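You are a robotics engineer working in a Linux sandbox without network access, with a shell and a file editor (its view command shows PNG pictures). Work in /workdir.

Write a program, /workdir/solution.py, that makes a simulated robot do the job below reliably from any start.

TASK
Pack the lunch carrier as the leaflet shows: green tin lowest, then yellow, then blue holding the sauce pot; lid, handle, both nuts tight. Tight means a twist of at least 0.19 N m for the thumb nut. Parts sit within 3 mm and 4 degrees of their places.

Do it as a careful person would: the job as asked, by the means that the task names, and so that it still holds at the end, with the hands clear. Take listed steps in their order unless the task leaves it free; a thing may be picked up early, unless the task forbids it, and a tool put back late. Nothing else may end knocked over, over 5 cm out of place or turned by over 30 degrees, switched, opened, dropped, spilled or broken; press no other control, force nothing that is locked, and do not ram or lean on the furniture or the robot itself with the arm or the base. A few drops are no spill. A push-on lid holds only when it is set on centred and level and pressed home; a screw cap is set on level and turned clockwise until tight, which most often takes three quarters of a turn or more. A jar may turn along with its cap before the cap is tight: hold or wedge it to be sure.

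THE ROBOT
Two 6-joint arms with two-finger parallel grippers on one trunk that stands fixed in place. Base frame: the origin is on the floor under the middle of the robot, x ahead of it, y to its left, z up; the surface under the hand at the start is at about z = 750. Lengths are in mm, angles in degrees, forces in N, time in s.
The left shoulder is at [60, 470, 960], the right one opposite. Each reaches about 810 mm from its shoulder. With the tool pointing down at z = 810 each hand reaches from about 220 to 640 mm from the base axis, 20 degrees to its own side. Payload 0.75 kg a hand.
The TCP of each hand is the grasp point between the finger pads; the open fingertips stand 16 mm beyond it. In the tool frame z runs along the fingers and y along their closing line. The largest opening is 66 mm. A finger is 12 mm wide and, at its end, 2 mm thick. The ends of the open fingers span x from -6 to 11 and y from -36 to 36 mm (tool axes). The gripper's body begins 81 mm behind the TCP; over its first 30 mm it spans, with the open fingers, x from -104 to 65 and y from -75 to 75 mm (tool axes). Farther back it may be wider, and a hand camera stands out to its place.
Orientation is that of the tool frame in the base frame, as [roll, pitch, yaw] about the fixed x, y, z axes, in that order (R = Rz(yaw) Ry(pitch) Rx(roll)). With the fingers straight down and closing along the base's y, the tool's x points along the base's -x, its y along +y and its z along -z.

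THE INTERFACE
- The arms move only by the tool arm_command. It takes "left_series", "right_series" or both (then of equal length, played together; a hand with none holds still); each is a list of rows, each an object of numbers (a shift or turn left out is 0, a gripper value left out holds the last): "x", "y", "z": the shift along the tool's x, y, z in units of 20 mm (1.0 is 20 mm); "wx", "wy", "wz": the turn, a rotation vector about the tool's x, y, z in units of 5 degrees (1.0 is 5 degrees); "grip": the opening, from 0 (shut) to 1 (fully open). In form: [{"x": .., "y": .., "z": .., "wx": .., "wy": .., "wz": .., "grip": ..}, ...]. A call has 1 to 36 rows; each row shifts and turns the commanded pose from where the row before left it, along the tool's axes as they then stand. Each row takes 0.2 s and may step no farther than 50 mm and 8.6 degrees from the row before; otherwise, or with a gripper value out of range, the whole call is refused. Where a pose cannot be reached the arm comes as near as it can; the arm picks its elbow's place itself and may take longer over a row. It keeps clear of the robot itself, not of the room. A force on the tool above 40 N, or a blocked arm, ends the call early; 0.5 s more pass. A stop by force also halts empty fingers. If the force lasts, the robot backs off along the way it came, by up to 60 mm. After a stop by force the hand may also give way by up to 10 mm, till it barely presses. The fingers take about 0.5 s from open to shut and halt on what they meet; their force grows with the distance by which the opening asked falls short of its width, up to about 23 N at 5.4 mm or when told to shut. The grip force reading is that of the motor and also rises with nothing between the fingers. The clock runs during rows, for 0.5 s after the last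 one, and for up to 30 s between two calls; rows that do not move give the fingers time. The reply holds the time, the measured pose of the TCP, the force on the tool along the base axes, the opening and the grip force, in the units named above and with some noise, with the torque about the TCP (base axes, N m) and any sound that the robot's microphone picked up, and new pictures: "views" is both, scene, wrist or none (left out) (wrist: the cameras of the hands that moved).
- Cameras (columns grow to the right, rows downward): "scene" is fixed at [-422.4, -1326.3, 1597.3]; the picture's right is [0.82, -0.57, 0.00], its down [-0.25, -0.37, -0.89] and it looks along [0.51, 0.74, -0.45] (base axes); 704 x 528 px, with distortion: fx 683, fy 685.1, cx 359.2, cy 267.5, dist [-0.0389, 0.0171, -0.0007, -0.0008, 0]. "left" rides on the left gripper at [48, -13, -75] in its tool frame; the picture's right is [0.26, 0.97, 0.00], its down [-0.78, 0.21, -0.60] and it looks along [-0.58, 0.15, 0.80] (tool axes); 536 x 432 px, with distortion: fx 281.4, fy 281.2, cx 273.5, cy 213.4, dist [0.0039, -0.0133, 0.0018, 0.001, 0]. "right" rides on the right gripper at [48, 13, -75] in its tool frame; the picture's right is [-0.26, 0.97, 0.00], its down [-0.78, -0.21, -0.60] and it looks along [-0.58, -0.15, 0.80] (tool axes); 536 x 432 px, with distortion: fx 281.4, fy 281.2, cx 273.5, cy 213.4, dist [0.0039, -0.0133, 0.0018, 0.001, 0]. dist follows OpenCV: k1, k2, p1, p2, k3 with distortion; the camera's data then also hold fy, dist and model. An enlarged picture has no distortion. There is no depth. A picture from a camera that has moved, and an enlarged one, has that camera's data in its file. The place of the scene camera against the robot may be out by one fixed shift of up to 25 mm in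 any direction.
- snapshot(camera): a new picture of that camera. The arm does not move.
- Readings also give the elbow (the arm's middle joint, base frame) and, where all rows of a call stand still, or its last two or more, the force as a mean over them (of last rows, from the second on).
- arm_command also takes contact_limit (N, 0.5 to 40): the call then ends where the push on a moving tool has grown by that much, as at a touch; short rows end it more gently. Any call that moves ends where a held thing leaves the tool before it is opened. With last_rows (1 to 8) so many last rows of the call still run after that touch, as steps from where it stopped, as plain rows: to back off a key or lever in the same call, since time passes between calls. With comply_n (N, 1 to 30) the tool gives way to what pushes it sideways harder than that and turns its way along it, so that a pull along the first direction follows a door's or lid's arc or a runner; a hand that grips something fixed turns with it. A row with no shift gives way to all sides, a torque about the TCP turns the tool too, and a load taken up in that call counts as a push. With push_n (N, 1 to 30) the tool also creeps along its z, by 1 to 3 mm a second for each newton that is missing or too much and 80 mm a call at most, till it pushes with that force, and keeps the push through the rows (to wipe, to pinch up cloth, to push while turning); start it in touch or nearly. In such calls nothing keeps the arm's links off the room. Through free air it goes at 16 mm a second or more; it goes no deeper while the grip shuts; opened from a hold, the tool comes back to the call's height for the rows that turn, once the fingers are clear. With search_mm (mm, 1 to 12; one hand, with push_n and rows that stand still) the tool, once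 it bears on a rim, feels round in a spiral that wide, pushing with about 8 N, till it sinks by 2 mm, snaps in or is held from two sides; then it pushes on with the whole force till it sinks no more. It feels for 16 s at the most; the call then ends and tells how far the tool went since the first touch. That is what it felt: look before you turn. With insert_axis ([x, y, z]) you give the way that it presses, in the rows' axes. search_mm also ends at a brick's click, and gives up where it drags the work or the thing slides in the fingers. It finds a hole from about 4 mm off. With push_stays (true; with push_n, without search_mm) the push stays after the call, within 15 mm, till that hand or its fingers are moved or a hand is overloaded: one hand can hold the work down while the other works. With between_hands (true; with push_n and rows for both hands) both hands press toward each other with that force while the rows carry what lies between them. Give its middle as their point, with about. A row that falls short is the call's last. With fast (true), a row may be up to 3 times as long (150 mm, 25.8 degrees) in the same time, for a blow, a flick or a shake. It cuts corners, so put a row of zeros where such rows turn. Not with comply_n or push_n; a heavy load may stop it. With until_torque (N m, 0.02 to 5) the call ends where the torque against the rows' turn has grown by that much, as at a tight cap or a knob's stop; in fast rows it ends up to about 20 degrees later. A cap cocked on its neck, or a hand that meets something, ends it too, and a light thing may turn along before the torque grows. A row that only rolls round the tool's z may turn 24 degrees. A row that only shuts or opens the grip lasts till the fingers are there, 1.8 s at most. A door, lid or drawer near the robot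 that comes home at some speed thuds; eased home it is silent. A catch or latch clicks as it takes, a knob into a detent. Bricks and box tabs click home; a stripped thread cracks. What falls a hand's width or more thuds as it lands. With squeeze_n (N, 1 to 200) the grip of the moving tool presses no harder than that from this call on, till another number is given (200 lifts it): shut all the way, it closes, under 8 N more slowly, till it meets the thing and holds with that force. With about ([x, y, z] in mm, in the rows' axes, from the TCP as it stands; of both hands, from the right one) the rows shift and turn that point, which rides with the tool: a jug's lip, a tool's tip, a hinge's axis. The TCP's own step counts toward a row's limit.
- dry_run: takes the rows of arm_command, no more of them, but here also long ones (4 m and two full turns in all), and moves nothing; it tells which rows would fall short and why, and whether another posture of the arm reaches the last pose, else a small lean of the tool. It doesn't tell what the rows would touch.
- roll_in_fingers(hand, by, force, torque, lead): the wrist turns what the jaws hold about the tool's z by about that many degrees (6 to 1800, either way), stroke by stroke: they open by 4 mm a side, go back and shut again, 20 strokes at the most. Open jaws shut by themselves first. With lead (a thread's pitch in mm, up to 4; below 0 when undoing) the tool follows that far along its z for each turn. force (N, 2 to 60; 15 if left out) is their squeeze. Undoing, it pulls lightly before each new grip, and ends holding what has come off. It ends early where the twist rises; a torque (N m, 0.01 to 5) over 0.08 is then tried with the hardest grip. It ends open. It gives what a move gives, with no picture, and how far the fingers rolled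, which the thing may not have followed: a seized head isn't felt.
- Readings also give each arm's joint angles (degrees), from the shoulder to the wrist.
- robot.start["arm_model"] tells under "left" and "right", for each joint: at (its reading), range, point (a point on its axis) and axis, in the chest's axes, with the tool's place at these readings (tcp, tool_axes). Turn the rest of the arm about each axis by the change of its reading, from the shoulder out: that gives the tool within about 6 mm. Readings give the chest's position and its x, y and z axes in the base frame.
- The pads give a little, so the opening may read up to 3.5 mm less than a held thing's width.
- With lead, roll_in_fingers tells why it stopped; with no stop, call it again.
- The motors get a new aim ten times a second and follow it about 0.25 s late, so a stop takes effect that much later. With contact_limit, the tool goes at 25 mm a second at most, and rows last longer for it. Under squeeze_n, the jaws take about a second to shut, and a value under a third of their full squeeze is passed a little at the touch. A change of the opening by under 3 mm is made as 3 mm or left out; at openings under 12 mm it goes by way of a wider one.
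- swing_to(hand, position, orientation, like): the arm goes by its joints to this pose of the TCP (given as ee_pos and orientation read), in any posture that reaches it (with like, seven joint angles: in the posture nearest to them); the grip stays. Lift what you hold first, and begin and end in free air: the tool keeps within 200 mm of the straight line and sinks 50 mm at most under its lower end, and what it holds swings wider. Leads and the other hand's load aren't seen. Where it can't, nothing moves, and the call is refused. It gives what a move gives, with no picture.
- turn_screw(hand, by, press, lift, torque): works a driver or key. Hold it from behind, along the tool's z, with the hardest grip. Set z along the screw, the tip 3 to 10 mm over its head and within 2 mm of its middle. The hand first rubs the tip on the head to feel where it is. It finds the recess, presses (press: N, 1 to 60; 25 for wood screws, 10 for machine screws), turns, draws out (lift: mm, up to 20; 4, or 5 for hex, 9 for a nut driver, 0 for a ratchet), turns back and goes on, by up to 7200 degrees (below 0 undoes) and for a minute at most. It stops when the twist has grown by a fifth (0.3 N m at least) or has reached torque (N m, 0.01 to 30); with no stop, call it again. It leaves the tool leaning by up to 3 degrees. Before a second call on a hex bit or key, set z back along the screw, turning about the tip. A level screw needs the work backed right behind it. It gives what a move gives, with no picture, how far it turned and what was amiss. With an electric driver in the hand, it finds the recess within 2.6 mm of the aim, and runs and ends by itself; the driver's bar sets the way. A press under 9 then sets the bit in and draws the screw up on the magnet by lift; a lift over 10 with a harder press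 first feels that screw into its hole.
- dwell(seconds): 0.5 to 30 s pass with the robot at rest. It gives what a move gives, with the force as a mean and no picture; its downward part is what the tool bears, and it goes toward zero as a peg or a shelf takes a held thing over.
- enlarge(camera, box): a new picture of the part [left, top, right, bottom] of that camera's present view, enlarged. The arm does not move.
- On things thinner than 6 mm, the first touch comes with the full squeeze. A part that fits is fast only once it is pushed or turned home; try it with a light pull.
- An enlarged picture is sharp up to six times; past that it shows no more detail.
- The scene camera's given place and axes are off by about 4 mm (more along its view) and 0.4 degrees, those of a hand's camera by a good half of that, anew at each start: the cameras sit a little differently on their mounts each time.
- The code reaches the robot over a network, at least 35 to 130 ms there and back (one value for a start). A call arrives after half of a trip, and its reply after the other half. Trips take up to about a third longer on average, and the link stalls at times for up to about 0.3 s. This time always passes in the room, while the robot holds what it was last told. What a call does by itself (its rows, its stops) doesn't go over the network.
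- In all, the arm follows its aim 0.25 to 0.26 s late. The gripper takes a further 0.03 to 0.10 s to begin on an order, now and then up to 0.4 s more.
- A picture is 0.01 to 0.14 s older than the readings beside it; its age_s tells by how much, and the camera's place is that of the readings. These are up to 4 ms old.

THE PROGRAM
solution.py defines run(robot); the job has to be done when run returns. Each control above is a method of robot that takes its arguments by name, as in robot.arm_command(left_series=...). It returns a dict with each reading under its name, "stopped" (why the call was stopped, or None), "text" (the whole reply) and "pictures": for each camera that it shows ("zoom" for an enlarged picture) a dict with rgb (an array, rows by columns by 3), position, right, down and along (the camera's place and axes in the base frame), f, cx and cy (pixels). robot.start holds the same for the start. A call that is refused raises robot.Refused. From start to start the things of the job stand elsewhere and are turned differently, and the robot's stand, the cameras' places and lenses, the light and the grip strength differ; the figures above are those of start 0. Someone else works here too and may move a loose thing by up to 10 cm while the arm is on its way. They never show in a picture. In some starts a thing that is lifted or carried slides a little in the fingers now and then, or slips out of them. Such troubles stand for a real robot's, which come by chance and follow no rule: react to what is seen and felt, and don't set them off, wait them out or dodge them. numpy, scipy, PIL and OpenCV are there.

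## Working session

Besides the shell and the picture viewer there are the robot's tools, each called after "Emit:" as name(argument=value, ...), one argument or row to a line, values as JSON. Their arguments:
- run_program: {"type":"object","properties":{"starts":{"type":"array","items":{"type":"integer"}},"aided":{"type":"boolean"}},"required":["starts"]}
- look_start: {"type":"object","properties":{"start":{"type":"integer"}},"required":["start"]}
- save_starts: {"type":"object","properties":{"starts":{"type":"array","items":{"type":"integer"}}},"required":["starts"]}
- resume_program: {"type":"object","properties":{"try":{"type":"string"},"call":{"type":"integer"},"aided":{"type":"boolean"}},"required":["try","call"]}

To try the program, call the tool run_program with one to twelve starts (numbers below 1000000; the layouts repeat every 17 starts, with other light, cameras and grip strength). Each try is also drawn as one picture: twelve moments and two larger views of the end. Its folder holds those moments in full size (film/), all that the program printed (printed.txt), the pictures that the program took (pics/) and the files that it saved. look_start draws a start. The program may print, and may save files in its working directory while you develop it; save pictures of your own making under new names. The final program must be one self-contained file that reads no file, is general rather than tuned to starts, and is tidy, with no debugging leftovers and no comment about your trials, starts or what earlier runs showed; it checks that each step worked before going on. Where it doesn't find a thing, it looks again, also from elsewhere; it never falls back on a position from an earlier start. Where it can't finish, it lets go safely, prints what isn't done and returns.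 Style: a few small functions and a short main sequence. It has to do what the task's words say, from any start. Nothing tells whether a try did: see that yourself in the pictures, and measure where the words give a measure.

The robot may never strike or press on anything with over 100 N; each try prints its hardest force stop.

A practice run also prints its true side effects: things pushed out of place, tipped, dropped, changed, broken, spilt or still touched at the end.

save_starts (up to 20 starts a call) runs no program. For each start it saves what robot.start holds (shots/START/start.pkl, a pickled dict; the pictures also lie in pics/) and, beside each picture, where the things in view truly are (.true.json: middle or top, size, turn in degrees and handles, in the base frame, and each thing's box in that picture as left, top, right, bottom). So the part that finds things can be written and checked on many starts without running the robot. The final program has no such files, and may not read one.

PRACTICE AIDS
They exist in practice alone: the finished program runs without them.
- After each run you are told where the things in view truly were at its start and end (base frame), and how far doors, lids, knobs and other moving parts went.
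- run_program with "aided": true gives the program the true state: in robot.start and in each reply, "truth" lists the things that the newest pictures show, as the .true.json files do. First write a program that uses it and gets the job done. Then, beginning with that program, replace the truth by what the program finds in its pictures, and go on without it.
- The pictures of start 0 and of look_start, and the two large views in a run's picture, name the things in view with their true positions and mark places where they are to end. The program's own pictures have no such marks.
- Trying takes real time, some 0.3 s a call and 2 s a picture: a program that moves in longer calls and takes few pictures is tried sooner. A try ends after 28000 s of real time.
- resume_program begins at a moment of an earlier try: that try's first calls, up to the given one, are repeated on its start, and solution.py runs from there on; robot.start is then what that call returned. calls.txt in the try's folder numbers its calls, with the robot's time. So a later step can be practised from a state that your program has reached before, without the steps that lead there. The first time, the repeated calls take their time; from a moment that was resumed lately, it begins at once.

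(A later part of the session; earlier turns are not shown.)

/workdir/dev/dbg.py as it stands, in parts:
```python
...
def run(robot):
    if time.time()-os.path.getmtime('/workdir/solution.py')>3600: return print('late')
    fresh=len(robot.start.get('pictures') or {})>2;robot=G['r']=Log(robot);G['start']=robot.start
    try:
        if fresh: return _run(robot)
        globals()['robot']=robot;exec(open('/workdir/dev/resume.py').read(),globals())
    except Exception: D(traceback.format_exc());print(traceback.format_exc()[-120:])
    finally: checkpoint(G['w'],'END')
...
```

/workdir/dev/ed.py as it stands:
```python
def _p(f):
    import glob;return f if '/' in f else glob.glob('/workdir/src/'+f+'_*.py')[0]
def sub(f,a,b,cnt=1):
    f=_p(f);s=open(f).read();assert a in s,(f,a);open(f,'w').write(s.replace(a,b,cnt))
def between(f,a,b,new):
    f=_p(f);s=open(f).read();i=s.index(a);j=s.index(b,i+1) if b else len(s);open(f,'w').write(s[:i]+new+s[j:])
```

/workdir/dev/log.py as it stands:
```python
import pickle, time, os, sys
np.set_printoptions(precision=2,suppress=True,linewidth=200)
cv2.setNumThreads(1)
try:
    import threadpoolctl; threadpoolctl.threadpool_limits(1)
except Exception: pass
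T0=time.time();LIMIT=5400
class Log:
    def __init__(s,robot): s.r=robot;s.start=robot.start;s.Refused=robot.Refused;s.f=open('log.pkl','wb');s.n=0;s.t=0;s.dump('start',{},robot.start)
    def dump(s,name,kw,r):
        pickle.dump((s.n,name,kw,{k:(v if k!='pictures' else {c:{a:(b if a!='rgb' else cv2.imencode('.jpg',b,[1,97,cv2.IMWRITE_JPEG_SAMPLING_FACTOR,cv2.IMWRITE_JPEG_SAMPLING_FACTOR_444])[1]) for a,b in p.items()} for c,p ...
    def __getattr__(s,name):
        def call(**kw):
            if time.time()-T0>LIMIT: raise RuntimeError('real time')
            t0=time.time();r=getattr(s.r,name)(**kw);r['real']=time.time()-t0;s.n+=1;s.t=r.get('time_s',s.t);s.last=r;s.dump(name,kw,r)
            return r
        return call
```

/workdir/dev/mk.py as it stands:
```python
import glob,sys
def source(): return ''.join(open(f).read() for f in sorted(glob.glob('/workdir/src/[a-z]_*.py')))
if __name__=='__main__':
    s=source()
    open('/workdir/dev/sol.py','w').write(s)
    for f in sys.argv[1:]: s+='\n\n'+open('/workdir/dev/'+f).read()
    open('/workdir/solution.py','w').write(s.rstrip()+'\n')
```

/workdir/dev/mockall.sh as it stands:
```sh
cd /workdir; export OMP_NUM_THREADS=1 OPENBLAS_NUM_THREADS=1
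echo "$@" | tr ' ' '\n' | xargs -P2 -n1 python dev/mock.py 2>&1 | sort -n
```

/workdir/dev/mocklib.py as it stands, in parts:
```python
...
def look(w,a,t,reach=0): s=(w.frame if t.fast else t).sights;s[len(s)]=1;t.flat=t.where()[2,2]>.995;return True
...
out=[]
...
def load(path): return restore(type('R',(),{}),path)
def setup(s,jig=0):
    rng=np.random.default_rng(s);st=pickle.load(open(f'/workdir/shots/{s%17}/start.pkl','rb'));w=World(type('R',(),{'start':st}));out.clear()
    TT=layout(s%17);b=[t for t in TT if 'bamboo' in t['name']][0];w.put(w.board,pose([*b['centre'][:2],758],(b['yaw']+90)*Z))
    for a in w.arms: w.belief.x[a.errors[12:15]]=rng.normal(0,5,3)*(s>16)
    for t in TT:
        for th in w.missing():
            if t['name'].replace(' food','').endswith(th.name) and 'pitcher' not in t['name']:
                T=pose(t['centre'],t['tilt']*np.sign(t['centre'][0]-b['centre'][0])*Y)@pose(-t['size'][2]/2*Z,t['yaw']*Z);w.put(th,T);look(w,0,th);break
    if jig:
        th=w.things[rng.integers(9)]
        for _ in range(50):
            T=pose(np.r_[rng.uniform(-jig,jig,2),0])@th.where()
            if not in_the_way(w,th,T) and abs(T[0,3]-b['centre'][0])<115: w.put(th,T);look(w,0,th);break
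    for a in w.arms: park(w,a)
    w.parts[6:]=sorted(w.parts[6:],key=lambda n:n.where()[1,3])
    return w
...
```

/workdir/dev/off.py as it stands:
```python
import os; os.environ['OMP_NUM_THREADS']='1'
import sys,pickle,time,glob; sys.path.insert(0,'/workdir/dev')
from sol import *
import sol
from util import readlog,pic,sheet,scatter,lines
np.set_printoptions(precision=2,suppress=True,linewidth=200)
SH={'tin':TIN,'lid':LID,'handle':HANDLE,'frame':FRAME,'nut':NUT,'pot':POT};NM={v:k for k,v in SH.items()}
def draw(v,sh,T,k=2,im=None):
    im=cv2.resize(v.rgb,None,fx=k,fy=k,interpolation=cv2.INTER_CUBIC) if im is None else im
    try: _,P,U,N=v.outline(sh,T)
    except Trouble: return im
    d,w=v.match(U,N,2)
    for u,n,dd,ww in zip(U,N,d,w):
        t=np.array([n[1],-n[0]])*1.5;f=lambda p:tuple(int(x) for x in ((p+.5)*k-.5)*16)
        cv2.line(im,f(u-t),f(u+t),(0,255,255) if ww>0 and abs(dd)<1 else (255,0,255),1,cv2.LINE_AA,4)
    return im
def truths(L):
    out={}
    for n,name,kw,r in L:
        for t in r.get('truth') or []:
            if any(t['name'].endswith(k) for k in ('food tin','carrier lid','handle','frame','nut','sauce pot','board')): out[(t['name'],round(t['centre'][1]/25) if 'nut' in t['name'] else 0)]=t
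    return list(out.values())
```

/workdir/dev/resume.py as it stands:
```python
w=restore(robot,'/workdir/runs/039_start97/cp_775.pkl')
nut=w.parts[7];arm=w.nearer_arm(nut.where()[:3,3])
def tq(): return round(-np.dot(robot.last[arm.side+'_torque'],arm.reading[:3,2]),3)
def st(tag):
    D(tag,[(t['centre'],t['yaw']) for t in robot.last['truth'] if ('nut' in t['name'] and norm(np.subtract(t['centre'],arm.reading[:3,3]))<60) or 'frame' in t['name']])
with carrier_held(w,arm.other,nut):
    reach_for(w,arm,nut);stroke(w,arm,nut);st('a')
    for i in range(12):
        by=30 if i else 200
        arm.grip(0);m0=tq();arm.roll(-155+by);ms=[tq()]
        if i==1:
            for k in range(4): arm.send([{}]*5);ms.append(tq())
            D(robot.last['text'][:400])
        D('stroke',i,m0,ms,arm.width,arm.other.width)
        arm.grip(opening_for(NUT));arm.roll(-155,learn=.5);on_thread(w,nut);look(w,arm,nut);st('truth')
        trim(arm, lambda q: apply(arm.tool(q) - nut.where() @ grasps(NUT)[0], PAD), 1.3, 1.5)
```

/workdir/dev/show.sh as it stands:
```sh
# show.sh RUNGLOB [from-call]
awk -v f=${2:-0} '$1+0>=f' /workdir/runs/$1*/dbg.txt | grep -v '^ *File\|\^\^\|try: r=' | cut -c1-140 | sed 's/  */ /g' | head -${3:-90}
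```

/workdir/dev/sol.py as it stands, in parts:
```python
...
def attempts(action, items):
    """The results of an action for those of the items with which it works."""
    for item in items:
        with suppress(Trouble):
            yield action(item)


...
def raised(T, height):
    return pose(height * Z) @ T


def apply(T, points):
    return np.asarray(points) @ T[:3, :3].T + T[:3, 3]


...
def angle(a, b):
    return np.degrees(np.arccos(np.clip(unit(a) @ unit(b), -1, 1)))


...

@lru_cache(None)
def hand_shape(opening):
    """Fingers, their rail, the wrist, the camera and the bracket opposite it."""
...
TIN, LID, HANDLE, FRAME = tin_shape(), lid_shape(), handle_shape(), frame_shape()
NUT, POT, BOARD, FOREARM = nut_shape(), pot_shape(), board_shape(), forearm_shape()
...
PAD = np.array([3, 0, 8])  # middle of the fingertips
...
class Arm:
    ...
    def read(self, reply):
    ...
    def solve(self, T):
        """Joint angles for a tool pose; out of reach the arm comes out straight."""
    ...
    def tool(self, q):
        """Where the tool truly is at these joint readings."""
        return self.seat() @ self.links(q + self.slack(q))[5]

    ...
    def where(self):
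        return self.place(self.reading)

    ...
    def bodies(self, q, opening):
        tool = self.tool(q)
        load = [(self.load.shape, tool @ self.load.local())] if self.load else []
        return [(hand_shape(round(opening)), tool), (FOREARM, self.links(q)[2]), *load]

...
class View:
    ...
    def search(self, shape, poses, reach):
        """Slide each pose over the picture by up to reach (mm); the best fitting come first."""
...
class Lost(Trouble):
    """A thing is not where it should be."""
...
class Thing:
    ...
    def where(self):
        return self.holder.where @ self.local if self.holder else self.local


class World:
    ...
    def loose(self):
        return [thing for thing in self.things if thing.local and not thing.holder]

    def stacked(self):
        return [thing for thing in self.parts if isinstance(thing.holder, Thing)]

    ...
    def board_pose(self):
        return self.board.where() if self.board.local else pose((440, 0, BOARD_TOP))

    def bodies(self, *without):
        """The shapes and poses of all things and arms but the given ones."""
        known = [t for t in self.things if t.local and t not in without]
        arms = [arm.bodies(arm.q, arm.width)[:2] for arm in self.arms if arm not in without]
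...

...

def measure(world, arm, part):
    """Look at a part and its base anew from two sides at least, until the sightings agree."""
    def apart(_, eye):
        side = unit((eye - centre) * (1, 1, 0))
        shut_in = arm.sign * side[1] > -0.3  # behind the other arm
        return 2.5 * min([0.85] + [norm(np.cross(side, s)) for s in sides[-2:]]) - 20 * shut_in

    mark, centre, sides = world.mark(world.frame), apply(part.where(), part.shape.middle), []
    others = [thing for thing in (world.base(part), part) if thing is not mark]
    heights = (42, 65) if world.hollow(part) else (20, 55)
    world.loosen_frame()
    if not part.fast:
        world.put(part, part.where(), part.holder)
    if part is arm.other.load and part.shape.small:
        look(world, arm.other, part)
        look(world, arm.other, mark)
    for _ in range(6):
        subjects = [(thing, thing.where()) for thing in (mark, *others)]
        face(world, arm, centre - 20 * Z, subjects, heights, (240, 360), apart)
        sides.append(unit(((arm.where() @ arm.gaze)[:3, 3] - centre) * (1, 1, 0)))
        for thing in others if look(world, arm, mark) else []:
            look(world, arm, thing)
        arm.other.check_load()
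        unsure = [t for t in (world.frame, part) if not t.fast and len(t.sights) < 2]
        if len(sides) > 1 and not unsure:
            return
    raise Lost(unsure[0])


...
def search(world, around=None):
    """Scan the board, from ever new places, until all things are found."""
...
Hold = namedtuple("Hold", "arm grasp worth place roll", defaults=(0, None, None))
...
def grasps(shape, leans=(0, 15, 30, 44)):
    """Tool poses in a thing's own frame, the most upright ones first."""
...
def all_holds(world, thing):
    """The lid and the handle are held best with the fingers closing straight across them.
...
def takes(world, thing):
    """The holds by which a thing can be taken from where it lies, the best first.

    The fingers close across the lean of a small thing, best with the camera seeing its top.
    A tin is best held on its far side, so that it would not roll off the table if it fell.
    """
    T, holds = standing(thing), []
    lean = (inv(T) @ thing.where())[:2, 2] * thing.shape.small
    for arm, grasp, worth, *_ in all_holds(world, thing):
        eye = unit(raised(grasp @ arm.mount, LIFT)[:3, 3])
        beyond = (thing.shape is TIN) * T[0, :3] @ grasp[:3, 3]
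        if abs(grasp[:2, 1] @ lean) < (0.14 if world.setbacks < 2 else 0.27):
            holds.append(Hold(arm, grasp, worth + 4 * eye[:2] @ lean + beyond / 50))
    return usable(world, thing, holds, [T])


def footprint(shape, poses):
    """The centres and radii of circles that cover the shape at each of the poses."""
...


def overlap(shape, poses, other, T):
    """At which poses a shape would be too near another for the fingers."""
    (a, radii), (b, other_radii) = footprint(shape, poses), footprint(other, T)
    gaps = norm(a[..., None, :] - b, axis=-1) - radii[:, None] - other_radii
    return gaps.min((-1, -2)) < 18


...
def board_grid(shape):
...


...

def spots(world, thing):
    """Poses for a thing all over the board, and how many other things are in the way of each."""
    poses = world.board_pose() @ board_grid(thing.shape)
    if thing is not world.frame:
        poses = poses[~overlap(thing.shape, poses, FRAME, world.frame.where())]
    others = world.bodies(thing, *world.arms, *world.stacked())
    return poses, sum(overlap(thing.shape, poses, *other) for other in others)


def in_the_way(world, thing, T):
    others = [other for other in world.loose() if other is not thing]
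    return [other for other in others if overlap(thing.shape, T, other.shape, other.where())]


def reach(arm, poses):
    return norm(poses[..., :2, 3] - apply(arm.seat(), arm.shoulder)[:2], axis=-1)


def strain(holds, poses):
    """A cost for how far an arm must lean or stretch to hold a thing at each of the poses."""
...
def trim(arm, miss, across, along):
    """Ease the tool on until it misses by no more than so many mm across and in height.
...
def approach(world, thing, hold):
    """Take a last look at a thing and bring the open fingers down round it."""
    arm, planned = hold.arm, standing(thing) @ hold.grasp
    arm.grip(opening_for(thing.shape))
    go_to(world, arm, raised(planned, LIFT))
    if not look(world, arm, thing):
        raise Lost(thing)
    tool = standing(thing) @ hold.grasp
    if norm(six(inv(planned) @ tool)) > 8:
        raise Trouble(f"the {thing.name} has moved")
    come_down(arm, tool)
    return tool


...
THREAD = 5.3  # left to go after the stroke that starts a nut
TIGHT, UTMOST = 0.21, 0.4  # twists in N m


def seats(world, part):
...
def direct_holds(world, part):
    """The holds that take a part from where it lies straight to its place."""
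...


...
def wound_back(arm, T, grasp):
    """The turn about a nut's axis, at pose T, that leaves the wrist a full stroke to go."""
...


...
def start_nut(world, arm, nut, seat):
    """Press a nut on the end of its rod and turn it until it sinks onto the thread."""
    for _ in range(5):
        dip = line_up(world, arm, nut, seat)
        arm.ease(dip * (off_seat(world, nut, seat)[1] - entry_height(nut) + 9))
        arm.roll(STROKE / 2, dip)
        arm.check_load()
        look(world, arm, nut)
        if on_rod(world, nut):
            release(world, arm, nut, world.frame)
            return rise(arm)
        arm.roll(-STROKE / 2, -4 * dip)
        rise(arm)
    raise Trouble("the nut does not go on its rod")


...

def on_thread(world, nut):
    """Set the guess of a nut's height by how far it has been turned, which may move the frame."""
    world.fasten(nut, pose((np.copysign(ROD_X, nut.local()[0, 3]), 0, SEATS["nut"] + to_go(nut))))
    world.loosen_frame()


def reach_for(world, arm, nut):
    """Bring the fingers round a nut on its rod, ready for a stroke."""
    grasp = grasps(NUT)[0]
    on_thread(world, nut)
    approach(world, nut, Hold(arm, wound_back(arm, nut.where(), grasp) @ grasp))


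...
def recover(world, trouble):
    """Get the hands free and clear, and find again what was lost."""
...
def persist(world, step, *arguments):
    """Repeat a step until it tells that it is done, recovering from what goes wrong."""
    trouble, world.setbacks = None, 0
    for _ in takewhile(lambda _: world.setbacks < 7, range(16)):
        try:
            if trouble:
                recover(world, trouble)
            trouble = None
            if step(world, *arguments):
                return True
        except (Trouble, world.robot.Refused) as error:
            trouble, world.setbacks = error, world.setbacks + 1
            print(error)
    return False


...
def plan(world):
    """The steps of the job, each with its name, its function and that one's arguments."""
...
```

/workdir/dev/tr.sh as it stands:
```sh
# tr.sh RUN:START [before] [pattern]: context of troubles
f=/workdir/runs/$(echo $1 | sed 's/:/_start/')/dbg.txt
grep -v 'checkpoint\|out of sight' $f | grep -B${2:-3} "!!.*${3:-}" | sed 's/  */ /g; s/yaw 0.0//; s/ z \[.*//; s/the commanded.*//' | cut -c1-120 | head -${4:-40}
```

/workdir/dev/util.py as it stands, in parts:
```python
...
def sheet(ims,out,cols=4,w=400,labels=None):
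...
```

View /workdir/runs/045_start125/film.png

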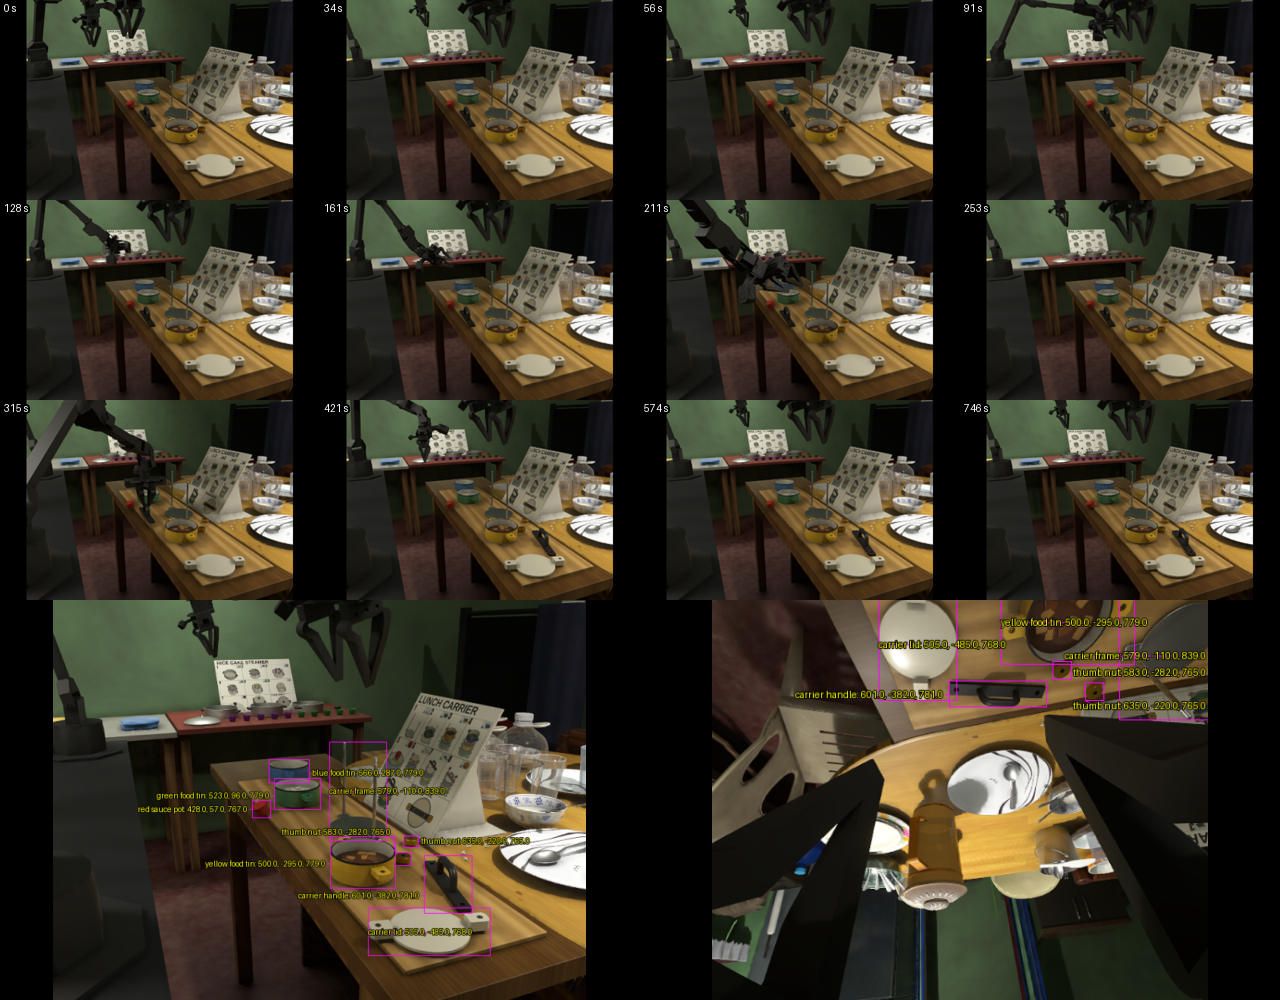

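```bash
cd /workdir; rm -rf src_045; cp -r src src_045; python - <<'E'
import glob,re
for d in sorted(glob.glob('/workdir/runs/04[45]_*')):
    t=open(d+'/dbg.txt').read();ns=[int(n)+1 for n in re.findall(r'^ *(\d+) +\d+ +roll . q6 -15',t,re.M)]
    print(d[-3:],[n for n in ns if re.search(r'^ *%d +\d+ +(no fit|REFUSED)'%n,t,re.M)],end=' ')
E
grep -n "overlap(" src/*.py; cat > tmp/e4.py <<'E'
import sys,re,glob; sys.path.insert(0,'/workdir/dev')
from ed import *
sub('k','TIGHT, UTMOST = 0.21, 0.4  # twists in N m\n','TIGHT, UTMOST = 0.21, 0.4  # twists in N m\nON_NUT = raised(grasps(NUT)[0], 2.5)  # high enough for the fingertips to pass over the handle\n')
sub('k','''    grasp = grasps(NUT)[0]
    on_thread(world, nut)
    approach(world, nut, Hold(arm, wound_back(arm, nut.where(), grasp) @ grasp))
''','''    on_thread(world, nut)
    approach(world, nut, Hold(arm, wound_back(arm, nut.where(), ON_NUT) @ ON_NUT))
''')
sub('k','''    look(world, arm, nut)
    trim(arm, lambda q: apply(arm.tool(q) - nut.where() @ grasps(NUT)[0], PAD), 1.3, 1.5)
''','''    confirm(world, arm, nut)
    trim(arm, lambda q: apply(arm.tool(q) - nut.where() @ ON_NUT, PAD), 1.3, 1.5)
''')
sub('g','def measure(','''def confirm(world, arm, thing):
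    if not look(world, arm, thing):
        raise Lost(thing)


def measure(''')
sub('j','''    if not look(world, arm, thing):
        raise Lost(thing)
''','''    confirm(world, arm, thing)
''',2)
between('i','def overlap(','@lru_cache(None)\ndef board_grid','''def overlap(world, shape, poses, other, T):
    """At which poses a shape would crowd another.  After setbacks, things may lie closer."""
    (a, radii), (b, other_radii) = footprint(shape, poses), footprint(other, T)
    gaps = norm(a[..., None, :] - b, axis=-1) - radii[:, None] - other_radii
    return gaps.min((-1, -2)) < np.interp(world.setbacks, (1, 3), (18, 10))


''')
for f in glob.glob('/workdir/src/*.py'):
    s=open(f).read();open(f,'w').write(re.sub(r'(?<!def )overlap\(','overlap(world, ',s))
between('i','def spots(','def reach(','''def spots(world, thing):
    """Poses for a thing all over the board, and how many other things are in the way of each.

    After setbacks these count for more, each by chance, so that other moves come up.
    """
    poses = world.board_pose() @ board_grid(thing.shape)
    if thing is not world.frame:
        poses = poses[~overlap(world, thing.shape, poses, FRAME, world.frame.where())]
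    others = world.bodies(thing, *world.arms, *world.stacked())
    weights = 1 + max(0, world.setbacks - 1) * world.dice.random(len(others))
    return poses, weights @ [overlap(world, thing.shape, poses, *other) for other in others]


def in_the_way(world, thing, T):
    others = [other for other in world.loose() if other is not thing]
    return [other for other in others if overlap(world, thing.shape, T, other.shape, other.where())]


''')
sub('j','''        taken = [overlap(world, thing.shape, poses, *place) for place in [*places, (FRAME, world.site)]]
''','''        taken = [overlap(world, thing.shape, poses, *p) for p in [*places, (FRAME, world.site)]]
''')
sub('l','range(16)','range(24)')
E
python tmp/e4.py; python dev/mk.py log.py dbg.py
cat > dev/mock2.py <<'E'
import sys; sys.path.insert(0,'/workdir/dev')
from mocklib import *
import mocklib
jig=float(os.environ.get('JIG',0));upto=int(os.environ.get('UPTO',99))
sol.recover=lambda w,t:None
sol.print=lambda e:out.append('!'+str(e)[:14].replace(' ','_'))
for s in map(int,sys.argv[1:]):
    t0=time.time();w=setup(s,jig);res='ok'
    for name,*step in list(plan(w))[1:upto]:
        if not persist(w,*step): res='FAILED '+name;break
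    print(s,res,len(out),' '.join(out) if res!='ok' or os.environ.get('V') else '!'*sum(o[0]=='!' for o in out),'| %.0fs'%(time.time()-t0),flush=True)
E
sed 's/mock.py/mock2.py/' dev/mockall.sh > dev/mockall2.sh
cat > tmp/x125.py <<'E'
import sys; sys.path.insert(0,'/workdir/dev')
from mocklib import *
sol.recover=lambda w,t:None
w=load(f'runs/045_start125/cp_149.pkl');w.robot.Refused=Trouble
print(persist(w,place_frame),out)
E
sed -i "s/{'start':st}/{'start':st,'Refused':Trouble}/" dev/mocklib.py; time python tmp/x125.py
```

```text
113 [] 114 [] 115 [] 116 [] 117 [] 118 [] 119 [] 120 [] 121 [] 122 [] 123 [845] 124 [] 125 [] 126 [] 127 [] 128 [] 129 [] 130 [] 131 [] 132 [] 133 [767] 135 [] 137 [] 138 [] src/i_planning.py:103:def overlap(shape, poses, other, T):
src/i_planning.py:128:        poses = poses[~overlap(thing.shape, poses, FRAME, world.frame.where())]
src/i_planning.py:130:    return poses, sum(overlap(thing.shape, poses, *other) for other in others)
src/i_planning.py:135:    return [other for other in others if overlap(thing.shape, T, other.shape, other.where())]
src/j_handling.py:110:        taken = [overlap(thing.shape, poses, *place) for place in [*places, (FRAME, world.site)]]
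src/j_handling.py:120:    near = [part for part in others if overlap(part.shape, part.where(), *place)]
src/k_job.py:70:                     + BARRED * overlap(part.shape, poses, FRAME, site), suits)
src/k_job.py:115:        if not overlap(part.shape, part.where(), FRAME, site):
no place for the frame within reach
no place for the frame within reach
True ['yellow:r0>(494,-372,45)', 'frame:r15>(470,-212,105)']
real	1m14.186s
user	1m13.455s
sys	0m0.716s
```

```bash
cd /workdir; (UPTO=8 sh dev/mockall2.sh 21 23 38 40 55 57 72 74 89 91 106 108 123 125 140 142 > tmp/m2a.txt 2>&1 &) ; cat > tmp/side.py <<'E'
import sys; sys.path.insert(0,'/workdir/dev')
from mocklib import *
import re
for d in sorted(glob.glob('runs/045_*')+['runs/044_start%d'%s for s in (117,119,122,123,124)]):
    t=open(d+'/dbg.txt').read();row=[]
    for i,c in enumerate(('green','yellow','blue')):
        n=re.findall(r'^ *(\d+) +\d+ == checkpoint fit_part '+c,t,re.M)
        if not n: continue
        w=load(f'{d}/cp_{n[-1]}.pkl');p=w.parts[i]
        if not p.local: w=load(f'{d}/cp_{n[0]}.pkl');p=w.parts[i]
        T=p.where();H=direct_holds(w,p)
        if not H: continue
        b=lambda h,T=T:T[0,:3]@h.grasp[:3,3]
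        f=lambda h:'%d/%+d/%+d/t%d'%(angle(h.grasp[:3,2],-Z),b(h),b(h,h.place),abs(h.roll-h.arm.solve(T@h.grasp)[5]))
        row.append('%s e%d %s'%(c[0],apply(inv(w.board_pose()),T[:3,3])[0]+107,' '.join(dict.fromkeys(f(max(H,key=lambda h:h.worth+k*min(0,b(h)))) for k in (0,1/30,1/15)))))
    print(d[-3:],' | '.join(row))
E
python tmp/side.py
```

```text
117 g e172 15/-50/-51/t22 | y e61 0/-33/-31/t23 0/+33/-31/t197 | b e71 15/-8/-47/t51 15/+44/-43/t137
119 g e149 15/-50/-51/t33 | y e45 0/-33/-29/t23 0/+33/-29/t197 | b e122 0/-51/-38/t2 15/+11/+41/t0
122 g e132 0/+3/-50/t55 | y e66 0/-32/-32/t9 0/+32/-32/t189 | b e52 0/+47/-50/t96
123 g e42 15/-28/-24/t11 | y e171 0/-48/-28/t33 15/-25/-46/t39 | b e43 15/-49/-50/t25 15/-24/-18/t17
124 g e149 0/+51/+50/t16 | y e28 0/-32/-40/t33 15/+51/+48/t49 | b e82 0/+45/-41/t52
125 
126 g e147 0/-48/-47/t15 15/+39/-37/t145 | y e62 0/+41/-36/t116 | b e24 0/-47/-31/t7 0/+49/-36/t172
127 g e146 44/-48/-42/t203 | y e42 15/-51/-42/t55 30/-36/-49/t84 | b e141 44/-22/+24/t84 44/-1/-42/t91
128 g e149 0/-48/-49/t19 | y e61 0/-33/-31/t16 0/+51/-51/t156 | b e129 0/+13/-36/t103
129 g e148 0/-50/-50/t26 0/+51/-51/t147 | y e43 0/-22/-36/t33 | b e85 0/+19/-49/t83
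130 g e188 0/+5/-48/t115 | y e63 15/+50/-48/t152 | b e85 0/+27/-48/t58
131 g e133 0/+6/-50/t91 | y e62 30/-44/-49/t58 | b e71 0/+33/-41/t45
132 g e148 0/-48/-50/t24 15/+50/+49/t29 | y e60 0/-33/-28/t10 0/+48/-50/t159 | b e114 0/-50/-39/t19 0/+50/-39/t169
133 g e148 0/-50/-48/t7 | y e62 15/-51/-50/t44 15/+50/-49/t154 | b e55 0/-44/-28/t14 0/+49/-38/t167
135 g e185 30/+36/-35/t147 | y e63 15/-50/-50/t45 15/+50/-50/t165 | b e110 15/+21/-49/t87
137 g e147 15/-50/-51/t31 | y e64 0/-34/-31/t16 0/+43/-40/t195 | b e87 15/-1/-48/t41
138 g e147 15/-51/-51/t28 | y e51 0/+41/-33/t118 | b e40 15/+50/-48/t135
```

```bash
cd /workdir; cat > tmp/e5.py <<'E'
import sys,re,glob; sys.path.insert(0,'/workdir/dev')
from ed import *
sub('i','A tin is best held on its far side, so that it would not roll off the table if it fell.',"A tin is best held on the side toward the board's middle, as it would roll that way if it fell.")
sub('i','''    for arm, grasp, worth, *_ in all_holds(world, thing):
        eye =''','''    inward = (world.board_pose() - T)[0, 3] * T[0, :3] * (thing.shape is TIN)
    for arm, grasp, worth, *_ in all_holds(world, thing):
        eye =''')
sub('i','''        beyond = (thing.shape is TIN) * T[0, :3] @ grasp[:3, 3]
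''','''        worth += 4 * eye[:2] @ lean + inward @ grasp[:3, 3] / 1500
''')
sub('i','Hold(arm, grasp, worth + 4 * eye[:2] @ lean + beyond / 50)','Hold(arm, grasp, worth)')
E
python tmp/e5.py; sh dev/tr.sh 045:137 5 'lost the frame' 12; echo; sh dev/tr.sh 045:138 5 'lost the nut' 34; echo; sh dev/tr.sh 045:131 5 'has moved' 10; cat tmp/m2a.txt
```

```text
 186 388 saw frame r 0.83/294 n 9 flat [528.8 -38.2 758.1] err [ 4.8 -1.3 0.1] yaw -0.2 tilt 0.0/0
 188 391 trimmed in 0 [ 0.7 -0.7 0. ] w 25.4
 191 396 held 5.6
 195 402 let go 5.4
 198 406 no fit FRAME [429. -4. 758.] 0.48/291
 198 406 !! set_down lost the frame

 541 1020 saw handle r 0.80/183 n 2 [426.7 -6.3 899. ] err [ 2.9 -2.4 -0.3]  tilt 0.5/0
 541 1020 off_seat handle [1.1 0.4 0.5]
 546 1033 saw nut r 0.81/102 n 3 flat [ 596.8 -214.5 758. ] err [ 2.8 -2.5 0. ]  tilt 0.0/0
 546 1033 PICK nut right lean 15 [-5. -0. 18.] -> [ 562. -224. 758. 0. 0. 1.]
 551 1044 no fit NUT [ 597. -215. 758.] 0.49/102
 551 1044 !! pick lost the nut
 552 1047 SCAN right [ 498. -217. 758.]
 556 1054 saw nut r 0.83/102 n 1 flat [ 597.6 -214.6 758. ] err [ 3.6 -2.6 -0. ]  tilt 0.0/0
 558 1058 saw nut r 0.90/102 n 2 flat [ 597.4 -214.4 758. ] err [ 3.4 -2.4 -0. ]  tilt 0.0/0
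 558 1058 PICK nut right lean 15 [-5. 1. 18.] -> [ 562. -224. 758. 0. 0. 1.]
 562 1064 no fit NUT [ 597. -214. 758.] 0.49/102
 562 1064 !! pick lost the nut

 528 1042 saw frame l 0.65/199 n 2 flat [435.3 114.3 758. ] err [-0.7 2.3 0. ]  tilt 0.0/0
 529 1042 saw lid l 0.75/153 n 2 [436.5 114.9 878.4] err [-0.5 1.9 -0.6] yaw 0.2 tilt 0.3/0
 529 1042 off_seat lid [ 1.3 -0.3 0.3]
 530 1047 PICK handle left lean 0 [ 3. 0. 44.] -> [435. 114. 899. 0. 0. 77.]
 537 1064 saw handle l 0.77/130 n 2 flat [407.6 276.4 758. ] err [-1.4 1.4 -0.3] yaw 0.4 tilt 0.0/0
 537 1064 !! pick the handle has moved
```

```bash
cd /workdir; cat dev/fits.py; python - <<'E'
import cv2,glob,sys
sys.path.insert(0,'/workdir/dev')
from util import *
fs=[glob.glob('/workdir/runs/045_start%d/fits/%04d*'%a)[0] for a in ((138,551),(138,562),(137,198))]
sheet([cv2.imread(f)[...,::-1] for f in fs],'/workdir/tmp/s.png',3,500)
E
sh dev/show.sh 045_start138 562 12
```

```text
# contact sheet of fit pictures: fits.py RUN n n RUN n...   (film frames with f-prefix)
import sys,glob,cv2; sys.path.insert(0,'/workdir/dev')
from util import sheet
fs=[]
for n in sys.argv[1:]:
    if ':' in n: d=glob.glob('/workdir/runs/'+n.replace(':','_start'))[0];continue
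    fs+=sorted(glob.glob(f'{d}/film/*'))[int(n[1:]):][:1] if n[0]=='f' else glob.glob(f'{d}/fits/{int(n):04d}*') or glob.glob(f'{d}/pics/{int(n):03d}*png')
c=2 if len(fs) in (2,4) else 4 if len(fs)>6 else min(3,len(fs))
sheet([cv2.imread(f)[...,::-1] for f in fs],'/workdir/tmp/s.png',c,500 if len(fs)<3 else 400 if len(fs)<7 else 320,[f.split('/')[-1] for f in fs])
 562 1064 no fit NUT [ 597. -214. 758.] 0.49/102
 562 1064 !! pick lost the nut
 562 1064 == checkpoint RECOVER lost the nut cpu 133 unknowns 918
 563 1068 SCAN right [ 498. -217. 758.]
 567 1074 saw nut r 0.79/102 n 1 flat [ 597.6 -214.5 758. ] err [ 3.6 -2.5 -0. ] yaw 0.0 tilt 0.0/0 z [758.0, 772.0]
 567 1074 == checkpoint fit_part nut cpu 134 unknowns 930
 569 1079 saw nut r 0.79/102 n 2 flat [ 597.5 -214.2 758. ] err [ 3.5 -2.2 -0. ] yaw 0.0 tilt 0.0/0 z [758.0, 772.0]
 569 1079 PICK nut right lean 15 [-2. -4. 18.] -> [ 562. -224. 758. 0. 0. 1.]
 574 1090 saw nut r 0.85/102 n 3 flat [ 597.1 -214.1 758. ] err [ 3.1 -2.1 0. ] yaw 0.0 tilt 0.0/0 z [758.0, 772.0]
 577 1095 trimmed in 1 [-0.3 0.4 -0.5] w 34.5
 580 1099 held 24.6
 584 1106 let go 24.6
```

View /workdir/tmp/s.png

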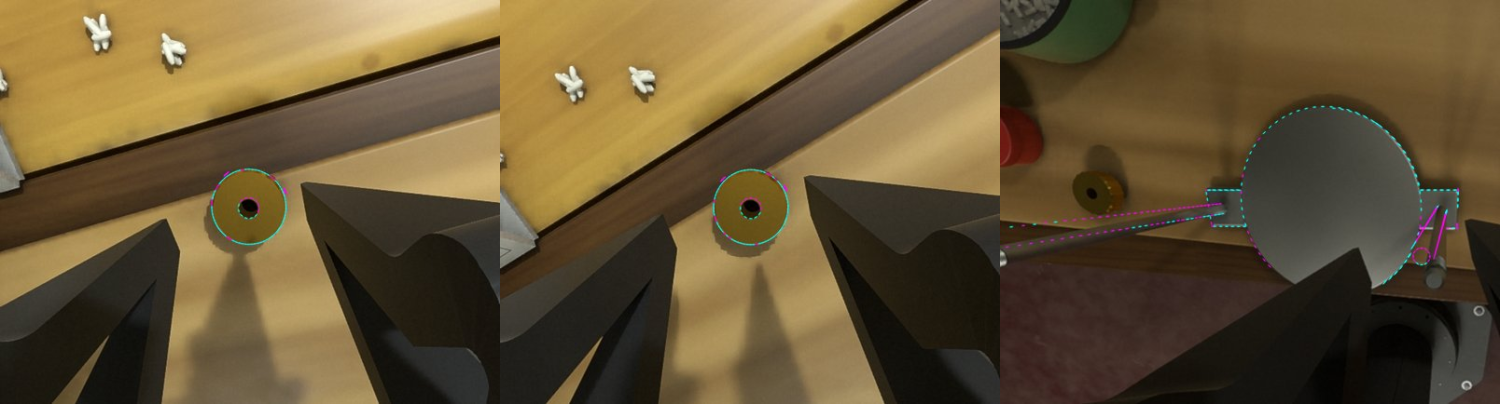

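```bash
cd /workdir; python - <<'E'
import sys; sys.path.insert(0,'/workdir/dev')
from ed import *
sub('l','''            with suppress(Trouble):
                recover(world, None)''','''            with suppress(Trouble, robot.Refused):
                recover(world, None)''')
E
while pgrep -f mock2.py >/dev/null; do sleep 5; done; cat tmp/m2a.txt; python dev/mk.py log.py dbg.py
```

```text
21 ok 6  | 22s
23 ok 6  | 31s
38 ok 7  | 27s
40 ok 5  | 23s
55 ok 6  | 20s
57 ok 5  | 17s
72 ok 6  | 18s
74 ok 5  | 16s
89 ok 7  | 20s
91 ok 5  | 19s
106 ok 6  | 17s
108 ok 5  | 19s
123 ok 7  | 18s
125 ok 5  | 16s
140 ok 6  | 16s
142 ok 5  | 18s
```

```bash
cd /workdir; python dev/mk.py log.py dbg.py; export OMP_NUM_THREADS=1 OPENBLAS_NUM_THREADS=1; (JIG=100 nice -n 19 python dev/mock2.py $(seq 200 284) > tmp/m2b.txt 2>&1 &)
```

```text
(no output)
```

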